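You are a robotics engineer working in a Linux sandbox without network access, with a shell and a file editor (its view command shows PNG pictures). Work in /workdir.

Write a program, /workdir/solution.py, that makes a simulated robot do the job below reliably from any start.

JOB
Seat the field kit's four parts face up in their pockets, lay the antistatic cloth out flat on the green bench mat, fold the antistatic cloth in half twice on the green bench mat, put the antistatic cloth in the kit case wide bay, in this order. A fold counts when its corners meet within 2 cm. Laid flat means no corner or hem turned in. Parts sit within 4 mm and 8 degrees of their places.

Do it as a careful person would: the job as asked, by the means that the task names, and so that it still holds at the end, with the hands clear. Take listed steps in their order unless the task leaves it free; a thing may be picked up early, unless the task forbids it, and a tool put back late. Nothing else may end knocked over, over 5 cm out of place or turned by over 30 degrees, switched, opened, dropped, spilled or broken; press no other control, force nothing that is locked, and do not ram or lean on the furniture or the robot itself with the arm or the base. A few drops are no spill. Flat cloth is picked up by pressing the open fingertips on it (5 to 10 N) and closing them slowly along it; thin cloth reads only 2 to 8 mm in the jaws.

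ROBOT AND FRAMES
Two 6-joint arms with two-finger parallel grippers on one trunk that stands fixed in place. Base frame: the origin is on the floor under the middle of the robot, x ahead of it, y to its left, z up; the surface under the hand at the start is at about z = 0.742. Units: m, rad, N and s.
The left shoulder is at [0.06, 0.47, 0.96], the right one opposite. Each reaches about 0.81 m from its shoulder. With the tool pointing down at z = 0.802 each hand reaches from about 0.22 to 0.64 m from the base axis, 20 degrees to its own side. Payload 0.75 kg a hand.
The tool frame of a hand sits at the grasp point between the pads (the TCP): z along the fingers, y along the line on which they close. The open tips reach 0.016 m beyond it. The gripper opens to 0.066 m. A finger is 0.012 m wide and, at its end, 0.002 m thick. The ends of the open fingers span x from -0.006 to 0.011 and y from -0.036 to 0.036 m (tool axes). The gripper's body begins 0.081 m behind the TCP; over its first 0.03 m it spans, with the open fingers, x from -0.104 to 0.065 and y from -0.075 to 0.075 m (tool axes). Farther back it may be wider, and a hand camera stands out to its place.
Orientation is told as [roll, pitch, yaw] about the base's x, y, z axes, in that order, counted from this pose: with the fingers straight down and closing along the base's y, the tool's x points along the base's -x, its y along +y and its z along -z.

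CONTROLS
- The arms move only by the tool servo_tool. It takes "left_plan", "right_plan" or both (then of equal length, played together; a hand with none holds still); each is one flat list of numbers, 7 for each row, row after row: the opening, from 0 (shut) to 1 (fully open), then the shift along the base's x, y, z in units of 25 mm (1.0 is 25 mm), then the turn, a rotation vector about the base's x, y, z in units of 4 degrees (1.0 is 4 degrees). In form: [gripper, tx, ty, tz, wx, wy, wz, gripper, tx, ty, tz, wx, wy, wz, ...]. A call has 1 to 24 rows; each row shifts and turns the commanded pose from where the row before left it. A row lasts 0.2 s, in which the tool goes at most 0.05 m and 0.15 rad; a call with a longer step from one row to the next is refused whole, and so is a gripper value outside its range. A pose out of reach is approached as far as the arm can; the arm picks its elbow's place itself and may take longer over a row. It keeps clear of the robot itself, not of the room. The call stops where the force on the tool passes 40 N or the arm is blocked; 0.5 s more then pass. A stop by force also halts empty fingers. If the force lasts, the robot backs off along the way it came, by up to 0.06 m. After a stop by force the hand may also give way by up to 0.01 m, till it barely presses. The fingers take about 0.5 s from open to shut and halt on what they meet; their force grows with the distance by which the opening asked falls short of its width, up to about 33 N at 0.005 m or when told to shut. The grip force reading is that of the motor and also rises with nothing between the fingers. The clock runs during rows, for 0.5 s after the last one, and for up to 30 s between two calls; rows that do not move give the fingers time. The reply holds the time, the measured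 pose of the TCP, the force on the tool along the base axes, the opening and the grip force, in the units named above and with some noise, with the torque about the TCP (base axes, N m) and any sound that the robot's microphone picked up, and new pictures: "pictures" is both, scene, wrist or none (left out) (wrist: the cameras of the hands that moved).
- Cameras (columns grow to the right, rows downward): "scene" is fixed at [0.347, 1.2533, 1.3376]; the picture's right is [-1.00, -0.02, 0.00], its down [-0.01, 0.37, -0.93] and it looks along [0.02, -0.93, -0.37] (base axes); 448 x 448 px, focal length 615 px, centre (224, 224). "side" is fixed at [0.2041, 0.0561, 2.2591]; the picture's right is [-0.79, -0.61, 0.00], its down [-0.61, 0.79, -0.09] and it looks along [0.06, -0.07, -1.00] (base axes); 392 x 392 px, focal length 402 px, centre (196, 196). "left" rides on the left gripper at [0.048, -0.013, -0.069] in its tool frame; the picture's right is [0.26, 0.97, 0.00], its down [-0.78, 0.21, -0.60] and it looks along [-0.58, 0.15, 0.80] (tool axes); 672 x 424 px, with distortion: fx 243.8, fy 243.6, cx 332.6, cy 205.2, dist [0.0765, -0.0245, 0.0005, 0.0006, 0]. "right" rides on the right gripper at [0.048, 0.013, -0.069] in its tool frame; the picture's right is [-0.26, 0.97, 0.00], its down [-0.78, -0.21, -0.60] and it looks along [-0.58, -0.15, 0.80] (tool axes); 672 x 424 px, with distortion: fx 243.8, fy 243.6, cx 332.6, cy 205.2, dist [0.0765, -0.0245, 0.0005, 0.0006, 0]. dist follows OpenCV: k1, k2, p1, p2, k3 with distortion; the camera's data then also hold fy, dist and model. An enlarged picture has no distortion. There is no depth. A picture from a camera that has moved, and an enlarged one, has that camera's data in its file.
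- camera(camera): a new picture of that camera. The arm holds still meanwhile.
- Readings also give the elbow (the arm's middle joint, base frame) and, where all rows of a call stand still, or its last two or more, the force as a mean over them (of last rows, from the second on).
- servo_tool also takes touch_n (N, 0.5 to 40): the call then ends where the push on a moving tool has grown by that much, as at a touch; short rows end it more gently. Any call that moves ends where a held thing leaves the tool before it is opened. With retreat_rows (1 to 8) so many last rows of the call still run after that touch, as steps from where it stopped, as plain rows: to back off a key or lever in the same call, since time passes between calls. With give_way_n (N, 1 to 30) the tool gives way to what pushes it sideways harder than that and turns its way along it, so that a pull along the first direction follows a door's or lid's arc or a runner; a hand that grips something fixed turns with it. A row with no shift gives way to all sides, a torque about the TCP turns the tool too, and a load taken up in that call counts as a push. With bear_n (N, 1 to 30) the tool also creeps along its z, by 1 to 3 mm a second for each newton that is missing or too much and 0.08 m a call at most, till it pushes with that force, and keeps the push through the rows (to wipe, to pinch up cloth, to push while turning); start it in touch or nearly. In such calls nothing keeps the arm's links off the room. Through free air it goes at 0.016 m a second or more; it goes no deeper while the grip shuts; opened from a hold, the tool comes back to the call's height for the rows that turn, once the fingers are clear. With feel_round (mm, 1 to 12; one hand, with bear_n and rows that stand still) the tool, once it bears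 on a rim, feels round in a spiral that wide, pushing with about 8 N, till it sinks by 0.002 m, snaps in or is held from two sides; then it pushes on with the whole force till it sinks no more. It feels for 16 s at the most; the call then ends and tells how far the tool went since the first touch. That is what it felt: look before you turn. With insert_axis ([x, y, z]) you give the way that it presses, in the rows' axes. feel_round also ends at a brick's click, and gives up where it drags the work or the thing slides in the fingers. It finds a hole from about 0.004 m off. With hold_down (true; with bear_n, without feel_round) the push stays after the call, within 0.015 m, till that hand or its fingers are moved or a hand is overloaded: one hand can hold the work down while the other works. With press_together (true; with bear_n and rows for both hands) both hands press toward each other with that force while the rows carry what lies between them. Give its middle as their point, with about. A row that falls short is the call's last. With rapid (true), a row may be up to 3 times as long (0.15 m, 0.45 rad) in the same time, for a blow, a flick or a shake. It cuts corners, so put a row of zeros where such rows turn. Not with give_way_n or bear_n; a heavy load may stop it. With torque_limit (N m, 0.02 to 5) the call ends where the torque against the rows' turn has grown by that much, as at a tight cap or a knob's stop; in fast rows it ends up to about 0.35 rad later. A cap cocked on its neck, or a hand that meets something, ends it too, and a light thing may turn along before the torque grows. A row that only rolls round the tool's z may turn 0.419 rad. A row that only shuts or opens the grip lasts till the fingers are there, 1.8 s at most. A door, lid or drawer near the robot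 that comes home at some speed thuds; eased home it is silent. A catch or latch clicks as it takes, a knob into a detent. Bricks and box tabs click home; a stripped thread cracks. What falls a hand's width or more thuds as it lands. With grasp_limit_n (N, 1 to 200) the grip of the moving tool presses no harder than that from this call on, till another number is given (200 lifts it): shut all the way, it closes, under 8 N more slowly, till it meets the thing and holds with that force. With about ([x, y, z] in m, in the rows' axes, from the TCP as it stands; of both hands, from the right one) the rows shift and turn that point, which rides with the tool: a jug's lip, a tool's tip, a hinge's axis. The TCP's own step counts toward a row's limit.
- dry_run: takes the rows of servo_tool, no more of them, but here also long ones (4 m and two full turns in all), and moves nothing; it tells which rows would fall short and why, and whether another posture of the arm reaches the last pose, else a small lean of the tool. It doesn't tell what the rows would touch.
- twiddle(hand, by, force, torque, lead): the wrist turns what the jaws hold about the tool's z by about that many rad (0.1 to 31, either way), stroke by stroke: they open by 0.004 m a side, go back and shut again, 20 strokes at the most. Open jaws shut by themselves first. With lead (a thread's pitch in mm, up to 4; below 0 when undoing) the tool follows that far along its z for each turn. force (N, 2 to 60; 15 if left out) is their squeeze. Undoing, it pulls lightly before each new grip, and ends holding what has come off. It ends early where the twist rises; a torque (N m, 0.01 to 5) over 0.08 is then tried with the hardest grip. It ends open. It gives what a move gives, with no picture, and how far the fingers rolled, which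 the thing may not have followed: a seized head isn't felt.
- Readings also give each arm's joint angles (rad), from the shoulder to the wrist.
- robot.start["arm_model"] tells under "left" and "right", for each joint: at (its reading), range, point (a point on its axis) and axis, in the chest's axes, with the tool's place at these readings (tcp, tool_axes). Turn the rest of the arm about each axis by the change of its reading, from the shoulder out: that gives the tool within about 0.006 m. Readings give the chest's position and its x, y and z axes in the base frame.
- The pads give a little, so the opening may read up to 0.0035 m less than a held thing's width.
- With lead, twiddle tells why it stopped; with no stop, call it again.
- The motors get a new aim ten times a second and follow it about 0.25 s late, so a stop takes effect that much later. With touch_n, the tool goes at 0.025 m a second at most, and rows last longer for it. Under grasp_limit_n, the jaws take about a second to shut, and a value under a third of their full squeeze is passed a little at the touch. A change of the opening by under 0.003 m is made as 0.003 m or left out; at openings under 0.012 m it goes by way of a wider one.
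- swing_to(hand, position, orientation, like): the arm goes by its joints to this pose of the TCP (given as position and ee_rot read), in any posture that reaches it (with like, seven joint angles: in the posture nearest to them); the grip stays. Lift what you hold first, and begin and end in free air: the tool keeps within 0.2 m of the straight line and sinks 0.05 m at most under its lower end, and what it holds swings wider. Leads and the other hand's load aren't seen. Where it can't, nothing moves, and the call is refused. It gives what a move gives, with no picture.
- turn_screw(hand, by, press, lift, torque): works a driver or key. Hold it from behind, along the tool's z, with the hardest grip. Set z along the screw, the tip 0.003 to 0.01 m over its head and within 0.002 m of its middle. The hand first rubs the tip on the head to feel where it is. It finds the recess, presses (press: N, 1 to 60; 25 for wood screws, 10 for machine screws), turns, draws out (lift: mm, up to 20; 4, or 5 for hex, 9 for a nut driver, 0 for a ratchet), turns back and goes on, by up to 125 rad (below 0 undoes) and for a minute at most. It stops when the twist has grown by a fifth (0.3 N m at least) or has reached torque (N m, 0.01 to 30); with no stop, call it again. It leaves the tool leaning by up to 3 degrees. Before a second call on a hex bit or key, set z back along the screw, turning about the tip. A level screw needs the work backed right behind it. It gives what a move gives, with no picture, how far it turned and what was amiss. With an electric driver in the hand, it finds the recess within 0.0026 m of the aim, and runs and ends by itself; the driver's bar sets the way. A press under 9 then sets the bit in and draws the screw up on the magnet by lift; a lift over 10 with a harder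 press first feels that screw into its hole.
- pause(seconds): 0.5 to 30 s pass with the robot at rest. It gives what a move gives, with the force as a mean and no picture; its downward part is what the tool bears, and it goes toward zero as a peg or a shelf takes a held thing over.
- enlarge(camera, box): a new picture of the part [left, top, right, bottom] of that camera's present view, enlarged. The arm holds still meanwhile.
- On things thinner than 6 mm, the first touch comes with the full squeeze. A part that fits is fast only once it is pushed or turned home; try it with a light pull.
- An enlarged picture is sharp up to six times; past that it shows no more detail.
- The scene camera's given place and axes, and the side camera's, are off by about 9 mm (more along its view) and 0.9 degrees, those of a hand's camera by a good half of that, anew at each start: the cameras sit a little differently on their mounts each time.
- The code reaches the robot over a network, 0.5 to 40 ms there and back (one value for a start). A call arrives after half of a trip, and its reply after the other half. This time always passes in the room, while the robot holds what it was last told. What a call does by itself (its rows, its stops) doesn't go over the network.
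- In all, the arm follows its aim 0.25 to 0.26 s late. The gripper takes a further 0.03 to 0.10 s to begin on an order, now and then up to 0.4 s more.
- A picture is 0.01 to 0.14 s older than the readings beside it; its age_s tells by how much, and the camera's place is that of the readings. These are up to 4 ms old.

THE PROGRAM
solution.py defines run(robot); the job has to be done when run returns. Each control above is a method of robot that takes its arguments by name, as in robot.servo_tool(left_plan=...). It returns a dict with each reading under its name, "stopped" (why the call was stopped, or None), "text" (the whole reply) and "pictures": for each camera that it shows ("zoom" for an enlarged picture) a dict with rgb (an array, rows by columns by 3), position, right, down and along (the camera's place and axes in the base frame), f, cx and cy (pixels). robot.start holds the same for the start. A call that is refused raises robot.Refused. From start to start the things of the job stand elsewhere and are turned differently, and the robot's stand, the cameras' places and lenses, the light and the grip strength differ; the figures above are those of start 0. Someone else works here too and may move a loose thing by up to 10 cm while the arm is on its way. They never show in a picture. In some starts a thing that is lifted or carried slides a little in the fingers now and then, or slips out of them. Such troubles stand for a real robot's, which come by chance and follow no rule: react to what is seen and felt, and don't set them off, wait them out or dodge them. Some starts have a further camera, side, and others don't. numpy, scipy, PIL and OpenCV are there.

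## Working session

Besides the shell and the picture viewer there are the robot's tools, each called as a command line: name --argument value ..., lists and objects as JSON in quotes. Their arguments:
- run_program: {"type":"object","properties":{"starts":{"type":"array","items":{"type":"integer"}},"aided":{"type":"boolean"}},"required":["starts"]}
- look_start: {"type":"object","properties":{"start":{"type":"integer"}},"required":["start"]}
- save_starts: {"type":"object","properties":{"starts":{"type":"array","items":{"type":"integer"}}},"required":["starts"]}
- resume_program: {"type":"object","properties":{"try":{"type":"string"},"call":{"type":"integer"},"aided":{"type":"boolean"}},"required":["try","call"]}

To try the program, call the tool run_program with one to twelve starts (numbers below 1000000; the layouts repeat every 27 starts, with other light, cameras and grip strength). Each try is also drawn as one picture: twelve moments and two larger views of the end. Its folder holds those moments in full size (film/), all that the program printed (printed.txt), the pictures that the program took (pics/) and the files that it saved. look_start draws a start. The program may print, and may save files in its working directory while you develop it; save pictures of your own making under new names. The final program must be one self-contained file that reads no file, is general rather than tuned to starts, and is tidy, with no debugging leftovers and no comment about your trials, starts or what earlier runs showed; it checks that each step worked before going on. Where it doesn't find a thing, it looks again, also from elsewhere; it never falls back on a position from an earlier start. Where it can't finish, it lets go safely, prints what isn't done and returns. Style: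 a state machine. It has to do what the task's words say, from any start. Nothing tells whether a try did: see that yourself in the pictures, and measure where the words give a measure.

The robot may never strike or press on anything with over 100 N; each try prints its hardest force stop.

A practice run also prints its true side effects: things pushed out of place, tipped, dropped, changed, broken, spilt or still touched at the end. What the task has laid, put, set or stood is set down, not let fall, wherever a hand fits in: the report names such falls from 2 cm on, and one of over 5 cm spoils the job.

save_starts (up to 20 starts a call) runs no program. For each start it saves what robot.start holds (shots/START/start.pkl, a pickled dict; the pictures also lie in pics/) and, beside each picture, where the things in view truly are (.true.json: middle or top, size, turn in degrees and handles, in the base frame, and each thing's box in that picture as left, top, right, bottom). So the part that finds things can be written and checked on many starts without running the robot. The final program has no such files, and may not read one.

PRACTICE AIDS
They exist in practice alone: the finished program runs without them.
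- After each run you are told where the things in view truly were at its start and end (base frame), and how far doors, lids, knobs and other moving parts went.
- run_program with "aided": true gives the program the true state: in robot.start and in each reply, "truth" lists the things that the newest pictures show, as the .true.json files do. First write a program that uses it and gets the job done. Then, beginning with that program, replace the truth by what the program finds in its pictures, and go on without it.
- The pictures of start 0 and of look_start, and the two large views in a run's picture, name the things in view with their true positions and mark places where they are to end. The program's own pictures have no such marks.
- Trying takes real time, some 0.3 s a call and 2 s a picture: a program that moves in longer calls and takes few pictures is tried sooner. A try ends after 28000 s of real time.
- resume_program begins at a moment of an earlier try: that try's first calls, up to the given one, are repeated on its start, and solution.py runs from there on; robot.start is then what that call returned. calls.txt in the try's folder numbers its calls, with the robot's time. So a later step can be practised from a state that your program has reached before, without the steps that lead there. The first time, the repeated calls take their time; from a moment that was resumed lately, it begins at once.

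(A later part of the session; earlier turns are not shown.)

```bash
cd /workdir; ls; wc -l src/* *m.py; cat b.sh
```

```text
__pycache__
b.sh
cal.pkl
cal1.py
cal2.py
cat_im.py
col.py
dev.py
e1.py
e10m.py
e11m.py
e2.py
e3.py
e4.py
e4m.py
e5.py
e5m.py
e6.py
e6m.py
e7m.py
e8.py
e8m.py
e9.py
e9m.py
f0.py
f1m.py
f2.py
f2m.py
f3m.py
fing.py
g1m.py
g2m.py
g3m.py
g4m.py
g5m.py
geo.py
h1m.py
h2m.py
hys.py
lg.sh
lib0.py
mkres.py
mm.py
mont.py
p1m.py
p2m.py
p3m.py
pics
pm.py
res.py
runs
seq.py
shots
solution.py
src
start0
t.py
t2.py
tab.py
tr.py
v
var.py
   124 src/10_geometry.py
   161 src/20_camera.py
   210 src/30_rig.py
   132 src/40_survey.py
   191 src/42_kit.py
   202 src/43_seat.py
   128 src/45_cloth.py
   227 src/50_pinch.py
   139 src/60_flatten.py
    99 src/70_fold.py
    48 src/dev_draw.py
    23 src/dev_log.py
    11 cat_im.py
    26 e10m.py
    19 e11m.py
    11 e4m.py
    19 e5m.py
    11 e6m.py
    32 e7m.py
    10 e8m.py
    32 e9m.py
    16 f1m.py
     7 f2m.py
    16 f3m.py
    11 g1m.py
    15 g2m.py
    14 g3m.py
     4 g4m.py
    28 g5m.py
    15 h1m.py
    19 h2m.py
     9 mm.py
    35 p1m.py
    11 p2m.py
    13 p3m.py
     4 pm.py
  2072 total
cat src/10*.py src/dev_log.py src/dev_draw.py src/[2-8]*.py $@ > solution.py && python -m py_compile solution.py
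```

```bash
cd /workdir; cat src/10_geometry.py src/30_rig.py
```

```text
import itertools
import re

import cv2
import numpy as np
from scipy.ndimage import gaussian_filter1d, map_coordinates
from scipy.optimize import least_squares
from scipy.spatial.transform import Rotation

UP = np.array([0.0, 0.0, 1.0])
TOOL_DOWN = np.diag([-1.0, 1.0, -1.0])
TIP_LENGTH = 0.016
FULL_OPENING = 0.066


class Trouble(Exception):
    """A step went wrong; the state machine decides how to go on."""


# ---------------------------------------------------------------- geometry

def unit(v):
    return np.asarray(v, float) / (np.linalg.norm(v) + 1e-12)


def wrap(angle, period=2 * np.pi):
    return (angle + period / 2) % period - period / 2


def heading(v):
    return float(np.arctan2(v[1], v[0]))


def cross(a, b):
    return a[..., 0] * b[..., 1] - a[..., 1] * b[..., 0]


def distance(a, b):
    return float(np.linalg.norm(np.asarray(a)[:2] - np.asarray(b)[:2]))


def left_of(v):
    return np.array([-v[1], v[0]])


def direction(angle):
    return np.array([np.cos(angle), np.sin(angle)])


def at(xy, z):
    return np.array([xy[0], xy[1], z], float)


def turn(vector):
    return cv2.Rodrigues(np.asarray(vector, float).reshape(3, 1))[0]


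def turn_vector(matrix):
    return Rotation.from_matrix(matrix).as_rotvec()


def about(axis, angle):
    return turn(np.eye(3)[axis] * angle)


def tool_axes(yaw, tilt=0.0):
    """Fingers down, facing along yaw, leaning forward by tilt."""
    return about(2, yaw) @ about(1, -tilt) @ TOOL_DOWN


class Frame:
    """Place and turn of a thing that lies on the bench."""

    def __init__(self, x, y, yaw):
        self.centre, self.yaw = np.array([x, y], float), float(yaw)
        self.axes = about(2, self.yaw)[:2, :2]

    def to_base(self, points):
        points = np.array(points, float)
        points[..., :2] = points[..., :2] @ self.axes.T + self.centre
        return points

    def to_local(self, points):
        points = np.array(points, float)
        points[..., :2] = (points[..., :2] - self.centre) @ self.axes
        return points

    def numbers(self):
        return np.r_[self.centre, self.yaw]


class Kinematics:
    """One arm, elbow up. Joints: azimuth, elevation, elbow bend, forearm roll, wrist bend, tool roll."""

    FLANGE = np.array([[0.0, 0.0, 1.0], [0.0, 1.0, 0.0], [-1.0, 0.0, 0.0]])
    LOWEST = np.array([-2.9, 0.18, 0.5, -1.9, 0.2, -2.97])
    HIGHEST = np.array([2.9, 2.6, 2.75, 1.9, 2.1, 2.97])

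    def __init__(self, model, chest):
        shoulder, elbow, wrist = np.array(model["point"])[[1, 3, 5]]
        self.shoulder = shoulder + chest
        self.upper = np.linalg.norm(elbow - shoulder)
        self.fore = np.linalg.norm(wrist - elbow)
        self.hand = np.linalg.norm(model["tcp"] - wrist)

    def forward(self, q):
        upper = about(2, q[0]) @ about(1, -q[1])
        fore = upper @ about(1, q[2])
        axes = fore @ about(0, q[3]) @ about(1, q[4]) @ about(0, q[5]) @ self.FLANGE
        return self.shoulder + self.upper * upper[:, 0] + self.fore * fore[:, 0] + self.hand * axes[:, 2], axes

    def inverse(self, position, axes):
        reach = position - self.hand * axes[:, 2] - self.shoulder
        cosine = (reach @ reach - self.upper ** 2 - self.fore ** 2) / (2 * self.upper * self.fore)
        bend = np.arccos(np.clip(cosine, -1, 1))
        elevation = (np.arctan2(reach[2], np.hypot(*reach[:2]))
                     + np.arctan2(self.fore * np.sin(bend), self.upper + self.fore * np.cos(bend)))
        azimuth = heading(reach)
        m = (about(2, azimuth) @ about(1, bend - elevation)).T @ axes @ self.FLANGE.T
        return np.array([azimuth, elevation, bend, np.arctan2(m[1, 0], -m[2, 0]),
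                         np.arccos(np.clip(m[0, 0], -1, 1)), np.arctan2(m[0, 1], m[0, 2])])

    def allows(self, q):
        return bool(np.all(q > self.LOWEST) and np.all(q < self.HIGHEST))


# ---------------------------------------------------------------- arms

HAND_BALLS = np.array([[0, 0, -0.02, 0.015], [0, 0, -0.06, 0.035], [0, 0, -0.11, 0.045], [0, 0.05, -0.11, 0.032],
                       [0, -0.05, -0.11, 0.032], [-0.075, 0, -0.12, 0.038], [0.046, 0, -0.095, 0.025],
                       [0, 0, -0.165, 0.045], [0, 0, -0.215, 0.045]])

FINGER_TIP = np.array([[-0.0025, 0, 0.016], [0.0074, 0, 0.016], [0.0074, 0.002, 0.016]])
FINGER_ROOT = np.array([[-0.03, 0, -0.075], [0.024, 0, -0.05], [0.026, 0.05, -0.055]])


class Arm:
    """One arm. Poses are those of the point between the fingertips, corrected by the calibration."""

    TIP = np.array([0.0025, 0.0, TIP_LENGTH])
    SLACK = np.array([0.002, 0.008, 0.005, 0.003, 0.004, 0.002])

    def __init__(self, name, start):
        self.name = name
        self.side = 1 if name == "left" else -1
        self.kin = Kinematics(start["arm_model"][name], np.array(start["chest position"]))
        self.offsets = np.zeros(6)
        self.trail = np.zeros(6)
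        self.opening = FULL_OPENING
        self.yaw = 0.0
        self.gains = np.ones(3, np.float32)
        self.fingers = None
        self.read(start)
        position, axes = self.kin.forward(self.joints)
        eye, eye_axes = self.told_eye(start["pictures"][name])
        self.told_mount = (eye - position) @ axes, axes.T @ eye_axes
        self.mount = self.told_mount

    @staticmethod
    def told_eye(picture):
        axes = np.array([picture["right"], picture["down"], picture["along"]]).T
        return np.array(picture["position"]), Rotation.from_matrix(axes).as_matrix()

    def read(self, reply):
        axes = Rotation.from_euler("xyz", reply[self.name + "_ee_rot"]).as_matrix() @ TOOL_DOWN
        self.joints = self.kin.inverse(np.array(reply[self.name + "_position"]), axes)
        self.gap = reply[self.name + "_finger_gap"]

    def pose(self):
        position, axes = self.kin.forward(self.joints + self.offsets)
        return position + axes @ self.TIP, axes

    def joints_for(self, tip, axes):
        return self.kin.inverse(tip - axes @ self.TIP, axes) - self.offsets

    def reaches(self, tip, axes):
        return self.kin.allows(self.joints_for(tip, axes))

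    def bearing(self, point):
        return heading(np.asarray(point)[:2] - self.kin.shoulder[:2])

    def leaning(self, tip, yaw, least=0.0, most=0.8):
        """The most upright pose facing along yaw that reaches the point, or None."""
        for tilt in np.arange(least, most + 0.01, 0.05):
            if self.reaches(tip, tool_axes(yaw, tilt)):
                return tip, tool_axes(yaw, tilt)
        return None

    def joints_at(self, picture):
        eye, eye_axes = self.told_eye(picture)
        axes = eye_axes @ self.told_mount[1].T
        return self.kin.inverse(eye - axes @ self.told_mount[0], axes)

    def eye(self, joints):
        position, axes = self.kin.forward(joints + self.offsets)
        return position + axes @ self.mount[0], axes @ self.mount[1]

    def view(self, picture):
        view = View(picture, *self.eye(self.joints_at(picture)))
        view.rgb = view.rgb * self.gains
        view.hidden = self.fingers if self.gap > 0.06 and self.fingers is not None else self.finger_wedges(picture)
        return view

    def finger_wedges(self, picture):
        """The parts of a picture that the fingers may cover at their present gap."""
        view = View(picture, *self.mount)
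        mask = np.zeros(view.rgb.shape[:2], np.uint8)
        for side in (1, -1):
            points = (np.linspace(FINGER_TIP, FINGER_ROOT, 12).reshape(-1, 3) + [0, self.gap / 2, 0]) * [1, side, 1]
            cv2.fillConvexPoly(mask, cv2.convexHull(view.pixels(points).round().astype(np.int32)), 1)
        return grow(mask, 3)

    def rows(self, poses, opening):
        """Servo rows through the poses; each joint is led by the slack that it trails with."""
        joints = self.joints
        position, axes = self.kin.forward(joints + self.SLACK * self.trail)
        rows = []
        for pose in poses:
            wanted = joints if pose is None else self.joints_for(*pose)
            self.trail = np.clip(self.trail + (wanted - joints) / 0.003, -1, 1)
            joints = wanted
            next_position, next_axes = self.kin.forward(joints + self.SLACK * self.trail)
            shift, spin = next_position - position, turn_vector(next_axes @ axes.T)
            shift *= min(1, 0.049 / (np.linalg.norm(shift) + 1e-9))
            spin *= min(1, 0.148 / (np.linalg.norm(spin) + 1e-9))
            position, axes = position + shift, turn(spin) @ axes
            rows += [opening / FULL_OPENING, *(shift / 0.025), *(spin / np.radians(4))]
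        return [float(value) for value in rows]


def hand_gap(one, other):
    """The room between two grippers in these poses."""
    first, second = (tip + HAND_BALLS[:, :3] @ axes.T for tip, axes in (one, other))
    return (np.linalg.norm(first[:, None] - second, axis=-1) - HAND_BALLS[:, 3] - HAND_BALLS[:, 3:]).min()


class Rig:
    """Both arms and the calls that move them."""

    ROW_TIME = 0.2
    MOST_ROWS = 24

    def __init__(self, robot):
        self.robot = robot
        self.left, self.right = Arm("left", robot.start), Arm("right", robot.start)
        self.arms = self.left, self.right

    def play(self, poses, **options):
        """Plays equally long lists of poses (None: stand still). Returns why it stopped, or None."""
        done, setbacks = 0, 0
        while done < len(next(iter(poses.values()))):
            plans = {arm.name + "_plan": arm.rows(path[done:done + self.MOST_ROWS], arm.opening)
                     for arm, path in poses.items()}
            reply = self.robot.servo_tool(**plans, **options)
            for arm in self.arms:
                arm.read(reply)
            if not reply["stopped"]:
                done += self.MOST_ROWS
                continue
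            row = re.search(r"in row (\d+)", reply["stopped"])
            setbacks += 1
            if not row or setbacks > 2 or "left the tool" not in reply["stopped"]:
                return reply["stopped"]
            done += int(row.group(1)) - 1
        return None

    def shift(self, steps, **options):
        """Plays plain rows, each an opening, a shift and perhaps a turn of the commanded pose."""
        def row(opening, shift, spin=np.zeros(3)):
            return [float(value) for value in (opening / FULL_OPENING, *(shift / 0.025), *(spin / np.radians(4)))]
        reply = self.robot.servo_tool(**options, **{arm.name + "_plan": sum((row(*step) for step in rows), [])
                                                    for arm, rows in steps.items()})
        for arm in self.arms:
            arm.read(reply)
        for arm, rows in steps.items():
            arm.opening = rows[-1][0]
        return reply["stopped"]

    def move(self, paths, speed=0.18, **options):
        """Moves the given arms together through their waypoints, in straight lines."""
        poses = {arm: [] for arm in paths}
        last = {arm: arm.pose() for arm in paths}
        for goals in zip(*paths.values()):
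            steps = {arm: (goal[0] - last[arm][0], turn_vector(goal[1] @ last[arm][1].T))
                     for arm, goal in zip(paths, goals)}
            count = max(int(np.ceil(max(np.linalg.norm(shift) / (speed * self.ROW_TIME), np.linalg.norm(spin) / 0.12, 1)))
                        for shift, spin in steps.values())
            for (arm, (shift, spin)), goal in zip(steps.items(), goals):
                tip, axes = last[arm]
                poses[arm] += [(tip + shift * s, turn(spin * s) @ axes) for s in np.arange(1, count + 1) / count]
                last[arm] = goal
        return self.play(poses, **options)

    def travel(self, goals, speed=0.22):
        """A move through free air. After a stop the hands rise a little and try once more."""
        if self.move({arm: [goal] for arm, goal in goals.items()}, speed):
            steps = {arm: 0.03 * (UP - at(direction(arm.bearing(arm.pose()[0])), 0)) for arm in goals}
            self.move({arm: [(arm.pose()[0] + step, arm.pose()[1])] for arm, step in steps.items()})
            stop = self.move({arm: [goal] for arm, goal in goals.items()}, speed / 2)
            if stop:
                raise Trouble("on the way: " + stop)

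    def settle(self, goals, within=0.0015, tries=5):
        """Corrects what friction leaves between the tools and their goals."""
        for _ in range(tries):
            astray = {arm: [goal] for arm, goal in goals.items() if self.miss(arm, goal) > within}
            if not astray or self.move(astray):
                break

    def creep(self, arm, tip, ways):
        """Goes the last millimetres only forwards along the ways, so that no joint turns back against its friction."""
        for _ in range(10):
            left = np.maximum(ways @ (tip - arm.pose()[0]), 0)
            left *= left > [X.close, X.close, 0.001]
            if not left.any() or self.shift({arm: [(arm.opening, 0.6 * left @ ways)]}):
                break
        return tip - arm.pose()[0]

    @staticmethod
    def miss(arm, goal):
        tip, axes = arm.pose()
        return max(np.linalg.norm(goal[0] - tip), 0.08 * np.linalg.norm(turn_vector(goal[1] @ axes.T)))

    def grip(self, openings, rows=1, **options):
        for arm, opening in openings.items():
            arm.opening = float(np.clip(opening, 0, FULL_OPENING))
        return self.play({arm: [None] * rows for arm in openings}, **options)

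    def picture(self, arm):
        self.grip({arm: arm.opening})
        return self.robot.camera(camera=arm.name)["pictures"][arm.name]

    def look(self, arm):
        return arm.view(self.picture(arm))
```

```bash
cd /workdir; cat src/42_kit.py src/43_seat.py p3m.py
```

```text
# ---------------------------------------------------------------- seeing the kit

FOAM_HEIGHT = 0.022
POCKET_FLOOR = 0.008
BAY_FLOOR = 0.004
BAY_CENTRE = np.array([0.037, 0.0])
BAY_HALF = 0.108


class Body:
    """Place and axes of a solid thing, and how well its outline fitted."""

    def __init__(self, position, axes):
        self.position, self.axes = position, axes
        self.misfit, self.support = np.inf, 0

    def moved(self, change):
        return Body(self.position + self.axes @ change[:3], self.axes @ turn(change[3:]))

    def local(self, points):
        return (np.asarray(points) - self.position) @ self.axes

    def frame(self):
        return Frame(*self.position[:2], heading(self.axes[:, 0]))

    def tilt(self):
        return float(np.arccos(np.clip(self.axes[2, 2], -1, 1)))


class Solid:
    """A box or a drum with rounded edges, which is found by its outline."""

    def __init__(self, size, rounding, drum=False):
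        self.size, self.drum = np.array(size), drum
        ways = np.array([unit(way) for way in itertools.product((-1, 0, 1), repeat=3) if any(way)])
        core = np.array(list(itertools.product((-1, 1), repeat=3))) * (self.size / 2 - rounding)
        self.points = (core[:, None] + rounding * ways).reshape(-1, 3)
        if drum:
            section = self.points[abs(self.points[:, 1] - core[0, 1]) < 1e-9] * [1, 0, 1]
            self.points = np.vstack([section @ about(2, angle) for angle in np.arange(0, np.pi, np.pi / 24)])

    def clearance(self, body, points):
        """How far the nearest of the points is from the solid."""
        local = abs(body.local(points))
        if self.drum:
            local[:, 0], local[:, 1] = np.hypot(local[:, 0], local[:, 1]), 0
        beyond = local - self.size / 2
        return (np.linalg.norm(np.maximum(beyond, 0), axis=1) + np.minimum(beyond.max(1), 0)).min()

    def beyond(self, view, body, rays):
        """How many pixels the rays pass outside the body's outline."""
        local = (body.position + self.points @ body.axes.T - view.position) @ view.axes
        flat = local[:, :2] / np.maximum(local[:, 2:], 0.005)
        hull = flat[cv2.convexHull(flat.astype(np.float32), returnPoints=False)[:, 0]]
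        steps = np.roll(hull, -1, 0) - hull
        steps /= np.linalg.norm(steps, axis=1, keepdims=True) + 1e-12
        return cross(rays[:, None, :2] - hull, steps).max(1) * view.focal[0]

    def fit(self, view, rays, guess, spread, scales=(8.0, 1.0)):
        """The pose that fits the outline; spread tells how far it may stray along and about its own axes."""
        change = np.zeros(6)
        if len(rays) < 12:
            return guess.moved(change)
        for scale in scales:
            def weighed(x):
                found = self.beyond(view, guess.moved(x * spread), rays)
                return np.r_[np.sign(found) * scale * np.sqrt(np.log1p((found / scale) ** 2)), 2 * x]
            change = least_squares(weighed, change, max_nfev=15).x
        body = guess.moved(change * spread)
        found = abs(self.beyond(view, body, rays))
        body.misfit, body.support = np.minimum(found, 3).mean(), int((found < 1.5).sum())
        return body


class Patch:
    """A coloured patch in a picture: the rays along its outline, and those through the marks within it."""

    def __init__(self, rays, marks, middle):
        self.rays, self.marks, self.middle = rays, marks, middle


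class Part(Solid):
    """A part of the kit; period is the turn after which it fits its pocket again."""

    def __init__(self, name, size, tint, pocket, period):
        super().__init__(size, 0.003, period == 0)
        self.name, self.tint, self.pocket, self.period = name, np.array(tint), np.array(pocket), period

    def patches(self, view):
        red, blue, bright = tints(view.rgb)
        strength = (red * self.tint[0] + blue * self.tint[1]) / (self.tint @ self.tint)
        mask = (strength > 0.5) & (abs(wrap(np.arctan2(blue, red) - heading(self.tint))) < 0.4) & (bright > 30)
        channels = np.array([self.tint[0], 0, self.tint[1]], np.float32)
        signal = smooth(view.rgb @ (channels - channels.mean()), 0.6)
        for group in blobs(grow(mask & ~view.hidden, 4), 150)[:4]:
            patch = np.zeros(mask.shape, np.uint8)
            cv2.fillConvexPoly(patch, cv2.convexHull(np.argwhere(mask & group)[:, ::-1].astype(np.int32)), 1)
            points = outline(patch)
            points = points[::1 + len(points) // 200]
            normals = outward(patch, points)
            clear = view.inside(points, 4) & (sample(view.hidden.astype(float), points + 2 * normals) == 0)
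            clear &= sample(mask.astype(float), points - normals) > 0.5
            marks = shrink(patch, 2) & (strength < 0.4) & (np.hypot(red, blue) < 0.5 * np.linalg.norm(self.tint)) & ~view.hidden
            if clear.sum() > 12:
                yield Patch(view.rays(sharpen(signal, points[clear], normals[clear], 3.0)),
                            view.rays(np.argwhere(marks)[:, ::-1]), view.rays(points.mean(0)))

    def seat(self, case):
        """The part's pose when it sits in its pocket."""
        frame = case.frame()
        return Body(at(frame.to_base(self.pocket), bench_under(case) + POCKET_FLOOR + self.size[2] / 2), about(2, frame.yaw))

    def refind(self, view, guess, spread, scales=(8.0, 1.0)):
        """The part near where it is expected."""
        rays = np.vstack([np.zeros((0, 3))] + [patch.rays for patch in self.patches(view)])
        return self.fit(view, rays[abs(self.beyond(view, guess, rays)) < 4 * scales[0]], guess, spread, scales)


CASE = Solid((0.3, 0.228, 0.026), 0.0)
PARTS = [Part("fuse pack", (0.05, 0.022, 0.034), (1.1, -0.2), (-0.1112, -0.024), np.pi),
         Part("cord reel", (0.049, 0.049, 0.032), (-0.97, -0.55), (-0.1112, -0.0752), 0),
         Part("strap tester", (0.036, 0.056, 0.034), (-0.6, 0.52), (-0.1112, 0.0744), np.pi),
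         Part("earthing block", (0.04, 0.04, 0.035), (0.19, -1.3), (-0.1112, 0.017), np.pi / 2)]


def bench_under(case):
    return case.position[2] - CASE.size[2] / 2


def dark_and_bench(rgb):
    bench, bright = bench_mask(rgb), tints(rgb)[2]
    return ~bench & (bright < 0.7 * np.percentile(bright, 85)), bench


def refind_case(view, guess, slack):
    """The case within some slack of the guess, from the edges where it stands out against the bench."""
    dark, bench = dark_and_bench(view.rgb)
    points = np.vstack([np.zeros((0, 2))] + [outline(patch)[::3] for patch in blobs(dark & ~view.hidden, 400)])
    normals = outward(dark, points)
    clear = view.inside(points, 6) & (sample(bench.astype(float), points + 4 * normals) > 0.9)
    clear &= sample(grow(view.hidden, 3).astype(float), points) == 0
    rays = view.rays(sharpen(smooth(view.rgb[..., 1], 0.6), points[clear], normals[clear], 3.0))
    guess = Body(guess.position, about(2, guess.frame().yaw))
    pixels = slack * view.focal[0] / (view.position[2] - guess.position[2])
    rays = rays[abs(CASE.beyond(view, guess, rays)) < 2 * pixels + 3]
    return CASE.fit(view, rays, guess, np.array([slack, slack, min(slack / 3, 0.001), 0.003, 0.003, 4 * slack]), (pixels + 1, 1.0))


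def find_case(view, level):
    """The dark oblong that has bench all round it, or None."""
    chart = Chart(view.position[:2] - 0.5, view.position[:2] + 0.7, level + CASE.size[2], 0.005)
    rgb, shown = chart.draw(view)
    dark, bench = (cv2.remap(mask.astype(np.float32), view.pixels(chart.points).astype(np.float32), None, cv2.INTER_LINEAR)
                   for mask in dark_and_bench(view.rgb))
    grid = np.stack(np.meshgrid(*[np.arange(-44, 45) * chart.step] * 2, indexing="ij"), -1)
    found = []
    for yaw in np.arange(-0.7, 0.71, 0.07):
        outside = (abs(Frame(0, 0, yaw).to_local(grid)) - CASE.size[:2] / 2).max(-1)
        score = cv2.filter2D((dark - bench) * shown, -1, np.where(outside < 0, 1.0, -3.0 * (outside < 0.02)))
        found.append((score.max(), yaw, *chart.places(np.unravel_index(score.argmax(), score.shape)[::-1])))
    score, yaw, x, y = max(found)
    case = refind_case(view, Body(np.array([x, y, level + CASE.size[2] / 2]), about(2, yaw)), 0.012)
    log('case', score, case.position, case.frame().yaw, case.misfit, case.support)
    return case if score > 1800 and case.support > 50 else None


def ground_under(point, case):
    """The height of what a part at this point stands on."""
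    local = case.frame().to_local(point[:2])
    if np.any(abs(local) > CASE.size[:2] / 2):
        return bench_under(case)
    return bench_under(case) + (BAY_FLOOR if local[0] > BAY_CENTRE[0] - BAY_HALF else (POCKET_FLOOR + FOAM_HEIGHT) / 2)


def find_part(view, part, case):
    """The likeliest sighting of the part, or None."""
    found = []
    for patch in part.patches(view):
        point = case.position
        for _ in range(2):
            point = meet_level(view.position, view.axes @ patch.middle, ground_under(point, case) + part.size[2] / 2)
        if distance(point, case.position) > 0.45:
            continue
        bodies = [part.fit(view, patch.rays, Body(point, about(2, yaw)), np.array([0.02, 0.02, 0.003, 0.01, 0.01, 1.0]), (2.0,))
                  for yaw in np.arange(0, part.period + 0.01, 0.8)]
        body = min(bodies, key=lambda body: body.misfit)
        found.append((body.misfit - 0.8 * (len(patch.marks) > 5) - 0.002 * min(body.support, 100), body))
    score, body = min(found, key=lambda entry: entry[0], default=(np.inf, None))
    return body if score < 0.6 else None


# ---------------------------------------------------------------- seating the parts

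GRIP_DEPTH = 0.013
FINGER_SKIN = np.array([[x, y * (0.002 + 0.55 * z), -z] for x in (-0.009, 0, 0.009) for y in (0, 1) for z in (0, 0.008, 0.016)])
RUN_UP = np.array([0.005, 0.004, 0.009])
SEARCH = 0.0012 * np.array([[0, 0], [0, 0], [1, 0], [-1, 0], [0, 1], [0, -1], [1, 1], [-1, -1], [1, -1], [-1, 1]])


def camera_above(arm, point, height, tilt):
    axes = tool_axes(0.0, tilt)
    return at(point, height) + axes @ (arm.TIP - arm.mount[0]), axes


class Kit:
    """The case and its parts, as last seen, and the left hand's work on them."""

    def __init__(self, rig, mat):
        self.rig, self.mat, self.arm = rig, mat, rig.left
        self.case, self.places = None, {}

    def front_edge(self):
        return self.case.frame().to_base([-CASE.size[0] / 2, 0]) if self.case else np.array([self.mat.near + 0.1, self.mat.left + 0.14])

    def view_from(self, offset, tilt):
        arm = self.arm
        arm.opening = FULL_OPENING
        point = self.front_edge() + offset
        poses = (camera_above(arm, point, self.mat.level + height, tilt) for height in np.arange(0.44, 0.2, -0.02))
        pose = next((pose for pose in poses if arm.reaches(*pose)), None)
        self.rig.travel({arm: pose or overhead(arm, point, tilt), self.rig.right: parked(self.rig.right)})
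        return self.rig.look(arm)

    def locate(self, wanted):
        """Looks for the case and the wanted parts, from further places while something is missing."""
        self.places, settled = {}, False
        for offset, tilt in (((0, 0), -0.17), ((0, 0), -0.17), ((0, 0.1), -0.1), ((0, -0.12), -0.1),
                             ((0, 0), 0.25), ((-0.08, 0.2), 0.0), ((-0.05, -0.25), 0.1)):
            view = self.view_from(offset, tilt)
            case = None if settled else find_case(view, self.mat.level - MAT_THICKNESS)
            self.case = case or self.case
            settled = settled or (case is not None and abs(view.position[0] - self.front_edge()[0]) < 0.03)
            for part in PARTS if settled else ():
                place = self.places.get(part) or find_part(view, part, self.case)
                self.places.update({part: place} if place else {})
            if settled and all(part in self.places for part in wanted):
                return
        raise Trouble("the case or a part isn't to be seen")

    def in_pocket(self, part, place, leeway=1.0):
        seat = part.seat(self.case)
        twist = wrap(place.frame().yaw - seat.frame().yaw, part.period) if part.period else 0.0
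        off = abs(seat.local(place.position))
        log('seat?', part.name, seat.local(place.position) * 1e3, np.degrees(twist), np.degrees(place.tilt()), place.misfit, place.support)
        return place.support > 25 and max(off.max() / 0.003, abs(twist) / 0.1, place.tilt() / 0.1) < leeway

    def grasps(self, part, place):
        """Ways to take the part: the room left round the fingers, the width held and the tool's pose."""
        bearing = self.arm.bearing(place.position)
        others = [(CASE, self.case)] if ground_under(place.position, self.case) == bench_under(self.case) else []
        others += [(other, body) for other, body in self.places.items() if other is not part]
        for quarters in np.arange(0, 4, 0.25 if part.drum else 1):
            axes = place.axes @ tool_axes(quarters * np.pi / 2)
            twist = wrap(heading(-axes[:, 0]) - bearing)
            width = part.size[1 - int(quarters) % 2]
            tip = place.position + place.axes[:, 2] * (part.size[2] / 2 - GRIP_DEPTH)
            skin = FINGER_SKIN + [0, min(width + 0.012, FULL_OPENING) / 2, 0]
            skin = tip + np.vstack([skin, skin * [1, -1, 1]]) @ axes.T
            room = min(solid.clearance(body, skin) for solid, body in others) if others else 1.0
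            crosswise = part.period == np.pi and quarters % 2 == 1
            if abs(twist) < 1.9 and self.arm.reaches(tip, axes):
                yield min(room, 0.004) - 0.003 * crosswise - 0.0005 * abs(twist), width, (tip, axes)

    def pick(self, part):
        """Takes the part, looking at it twice more on the way down. Returns its pose in the hand."""
        rig, arm = self.rig, self.arm
        place = self.places[part]
        for height in (0.075, 0.035, None):
            best = max(self.grasps(part, place), key=lambda grasp: grasp[0], default=None)
            if best is None or best[0] < -0.006:
                raise Trouble("there is no room to take the " + part.name)
            _, width, (tip, axes) = best
            if height:
                rig.travel({arm: (tip + height * UP, axes)})
                view = rig.look(arm)
                seen = part.refind(view, place, np.array([0.01, 0.01, 0.001, 0.01, 0.01, 0.2 * (not part.drum)]))
                log('close', part.name, (seen.position - place.position) * 1e3, seen.misfit, seen.support, best[0], width)
                if seen.support < 40 or seen.misfit > 1.6:
                    raise Trouble("the %s isn't where it was" % part.name)
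                place = Body(at(seen.position, place.position[2]), about(2, seen.frame().yaw))
        arm.opening = min(width + 0.012, FULL_OPENING)
        rig.move({arm: [(tip + 0.022 * UP, axes)]}, 0.06)
        rig.settle({arm: (tip + 0.02 * UP, axes)}, 0.0015, 3)
        if rig.move({arm: [(tip, axes)]}, 0.05):
            raise Trouble("the fingers met something beside the " + part.name)
        rig.settle({arm: (tip, axes)}, 0.0015, 2)
        rig.grip({arm: 0}, 2)
        log('gripped', (arm.pose()[0] - tip) * 1e3, arm.gap, width)
        if not width - 0.006 < arm.gap < width + 0.003:
            raise Trouble("the fingers missed the " + part.name)
        self.places[part] = place
        quarters = 0 if part.period < np.pi else round(heading(place.axes[:, 0] @ axes @ TOOL_DOWN) / (np.pi / 2))
        return Body(np.array([0, 0, part.size[2] / 2 - GRIP_DEPTH]), tool_axes(0.0).T @ about(2, wrap(quarters * np.pi / 2, np.pi)))

    def still_holds(self, part):
        if self.arm.gap < min(part.size) - 0.008:
            raise Trouble("the %s slipped out of the fingers" % part.name)

    def sight(self, part, held, slack):
        """Sees anew where the case is and how the part sits in the hand."""
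        self.still_holds(part)
        view, (tip, axes) = self.rig.look(self.arm), self.arm.pose()
        case = refind_case(view, self.case, slack)
        spread = abs(held.axes.T) @ [0.006, 0.0005, 0.004], abs(held.axes.T) @ [0.004, 0.15, 0.004]
        body = part.refind(view, Body(tip + axes @ held.position, axes @ held.axes), np.concatenate(spread), (12.0, 4.0, 1.0))
        log('sight', (case.position - self.case.position) * 1e3, case.misfit, case.support, (body.position - tip) @ axes * 1e3,
            np.degrees(turn_vector(axes.T @ body.axes @ held.axes.T)), body.misfit, body.support)
        if case.support < 40:
            raise Trouble("the case isn't where it was")
        if body.support < 30 or body.tilt() > 0.35:
            raise Trouble("the %s has turned in the fingers" % part.name)
        self.case = case
        return Body((body.position - tip) @ axes, axes.T @ body.axes)

    def over_pocket(self, part, held, height):
        """The tool's pose that holds the part this high above its pocket's mouth."""
        seat = part.seat(self.case)
        axes = seat.axes @ held.axes.T
        return seat.position + (FOAM_HEIGHT - POCKET_FLOOR + height) * UP - axes @ held.position, axes

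    def carry_over(self, part, held):
        """Carries the part low, yet clear of the others, to above its pocket."""
        tip, axes = self.arm.pose()
        goal, _ = self.over_pocket(part, held, 0.028)
        front = at(0.008 * self.case.axes[:, 0], 0)
        if self.rig.move({self.arm: [(at(tip, goal[2]), axes)]}, 0.08) is None:
            self.still_holds(part)
            self.rig.travel({self.arm: (goal + front, tool_axes(self.case.frame().yaw))}, 0.12)
        held = self.sight(part, held, 0.012)
        self.rig.travel({self.arm: self.over_pocket(part, held, 0.028)}, 0.1)
        return held

    def insert(self, part, held, nudge):
        """One try to lower the part into its pocket. Returns whether it went in, and its pose in the hand."""
        rig, arm = self.rig, self.arm
        tip, axes = self.over_pocket(part, held, 0.002)
        outwards = direction(arm.bearing(tip))
        ways = -np.array([at(outwards, 0), at(left_of(outwards), 0), UP])
        rig.move({arm: [(tip - 2 * RUN_UP @ ways, axes)]}, 0.06)
        rig.settle({arm: (tip - 2 * RUN_UP @ ways, axes)}, 0.001, 3)
        rig.shift({arm: [(0, RUN_UP @ ways / 2)] * 2})
        held = self.sight(part, held, 0.002)
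        tip, axes = self.over_pocket(part, held, 0.002)
        lean = arm.pose()[1] @ (held.position + held.axes[:, 2] * -part.size[2] / 2) - axes @ (held.position + held.axes[:, 2] * -part.size[2] / 2)
        miss = rig.creep(arm, tip - lean + at(nudge, 0), ways)
        log('crept', miss * 1e3, np.degrees(turn_vector(arm.pose()[1] @ axes.T)), rel(part))
        if np.linalg.norm(miss[:2]) > 0.001:
            return False, held
        start, floor = arm.pose()[0][2], self.over_pocket(part, held, POCKET_FLOOR - FOAM_HEIGHT)[0][2]
        for sent in np.arange(0.004, 0.03, 0.004):
            stop = rig.shift({arm: [(0, -0.002 * UP)] * 2})
            height = arm.pose()[0][2]
            log('down', (arm.pose()[0] - tip) * 1e3, (height - floor) * 1e3, (height - start + sent) * 1e3)
            if stop or height < floor + 0.002 or height > start - sent + 0.004:
                break
        self.still_holds(part)
        if height > floor + 0.007:
            rig.move({arm: [(at(arm.pose()[0], start + 0.008), axes)]}, 0.06)
        return height <= floor + 0.007, held

    def let_go(self):
        arm = self.arm
        self.rig.grip({arm: arm.gap + 0.006}, 2)
        self.rig.move({arm: [shifted(arm, 0.045 * UP)]}, 0.06)

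    def seat(self, part):
        """Takes the part to its pocket. Tells whether it is then seen to sit there."""
        held = self.carry_over(part, self.pick(part))
        for nudge in SEARCH:
            entered, held = self.insert(part, held, nudge)
            if entered:
                self.let_go()
                self.arm.opening = FULL_OPENING
                view = self.rig.look(self.arm)
                self.case = refind_case(view, self.case, 0.006)
                place = part.refind(view, part.seat(self.case), np.array([0.003, 0.003, 0.005, 0.05, 0.05, 0.05 * (not part.drum)]), (2.0, 1.0))
                log('TRUE', rel(part))
                return self.in_pocket(part, place)
        raise Trouble("the %s won't go into its pocket" % part.name)

    def put_back(self, part):
        """Stands a part that is still held where it was taken from, and lifts the hand."""
        arm = self.arm
        if arm.opening == 0 and arm.gap > 0.01 and part in self.places:
            place = self.places[part].position
            tip, axes = arm.pose()
            goal = place + (part.size[2] / 2 - GRIP_DEPTH + 0.001) * UP
            high = max(tip[2], goal[2] + 0.05 * (distance(tip, goal) > 0.02))
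            self.rig.move({arm: [(at(tip, high), axes), (at(goal, high), axes)]}, 0.1)
            self.rig.move({arm: [(goal, axes)]}, touch_n=12)
        self.let_go()
def parts(rig,mat):
    kit=Kit(rig,mat); todo=list(PARTS)
    for k in range(7):
        if not todo: break
        part=todo[0]
        try:
            kit.locate(todo)
            if kit.seat(part): todo.pop(0); W.hist.append(part.name[0])
            else: W.hist.append(part.name[0]+'?'); todo.pop(0)
        except Trouble as e: log('TROUBLE',e); W.hist.append(str(e)); kit.put_back(part)
    kit.locate([]); W.hist.append([rel(p) for p in PARTS])
    return kit
run=guarded(parts)
```

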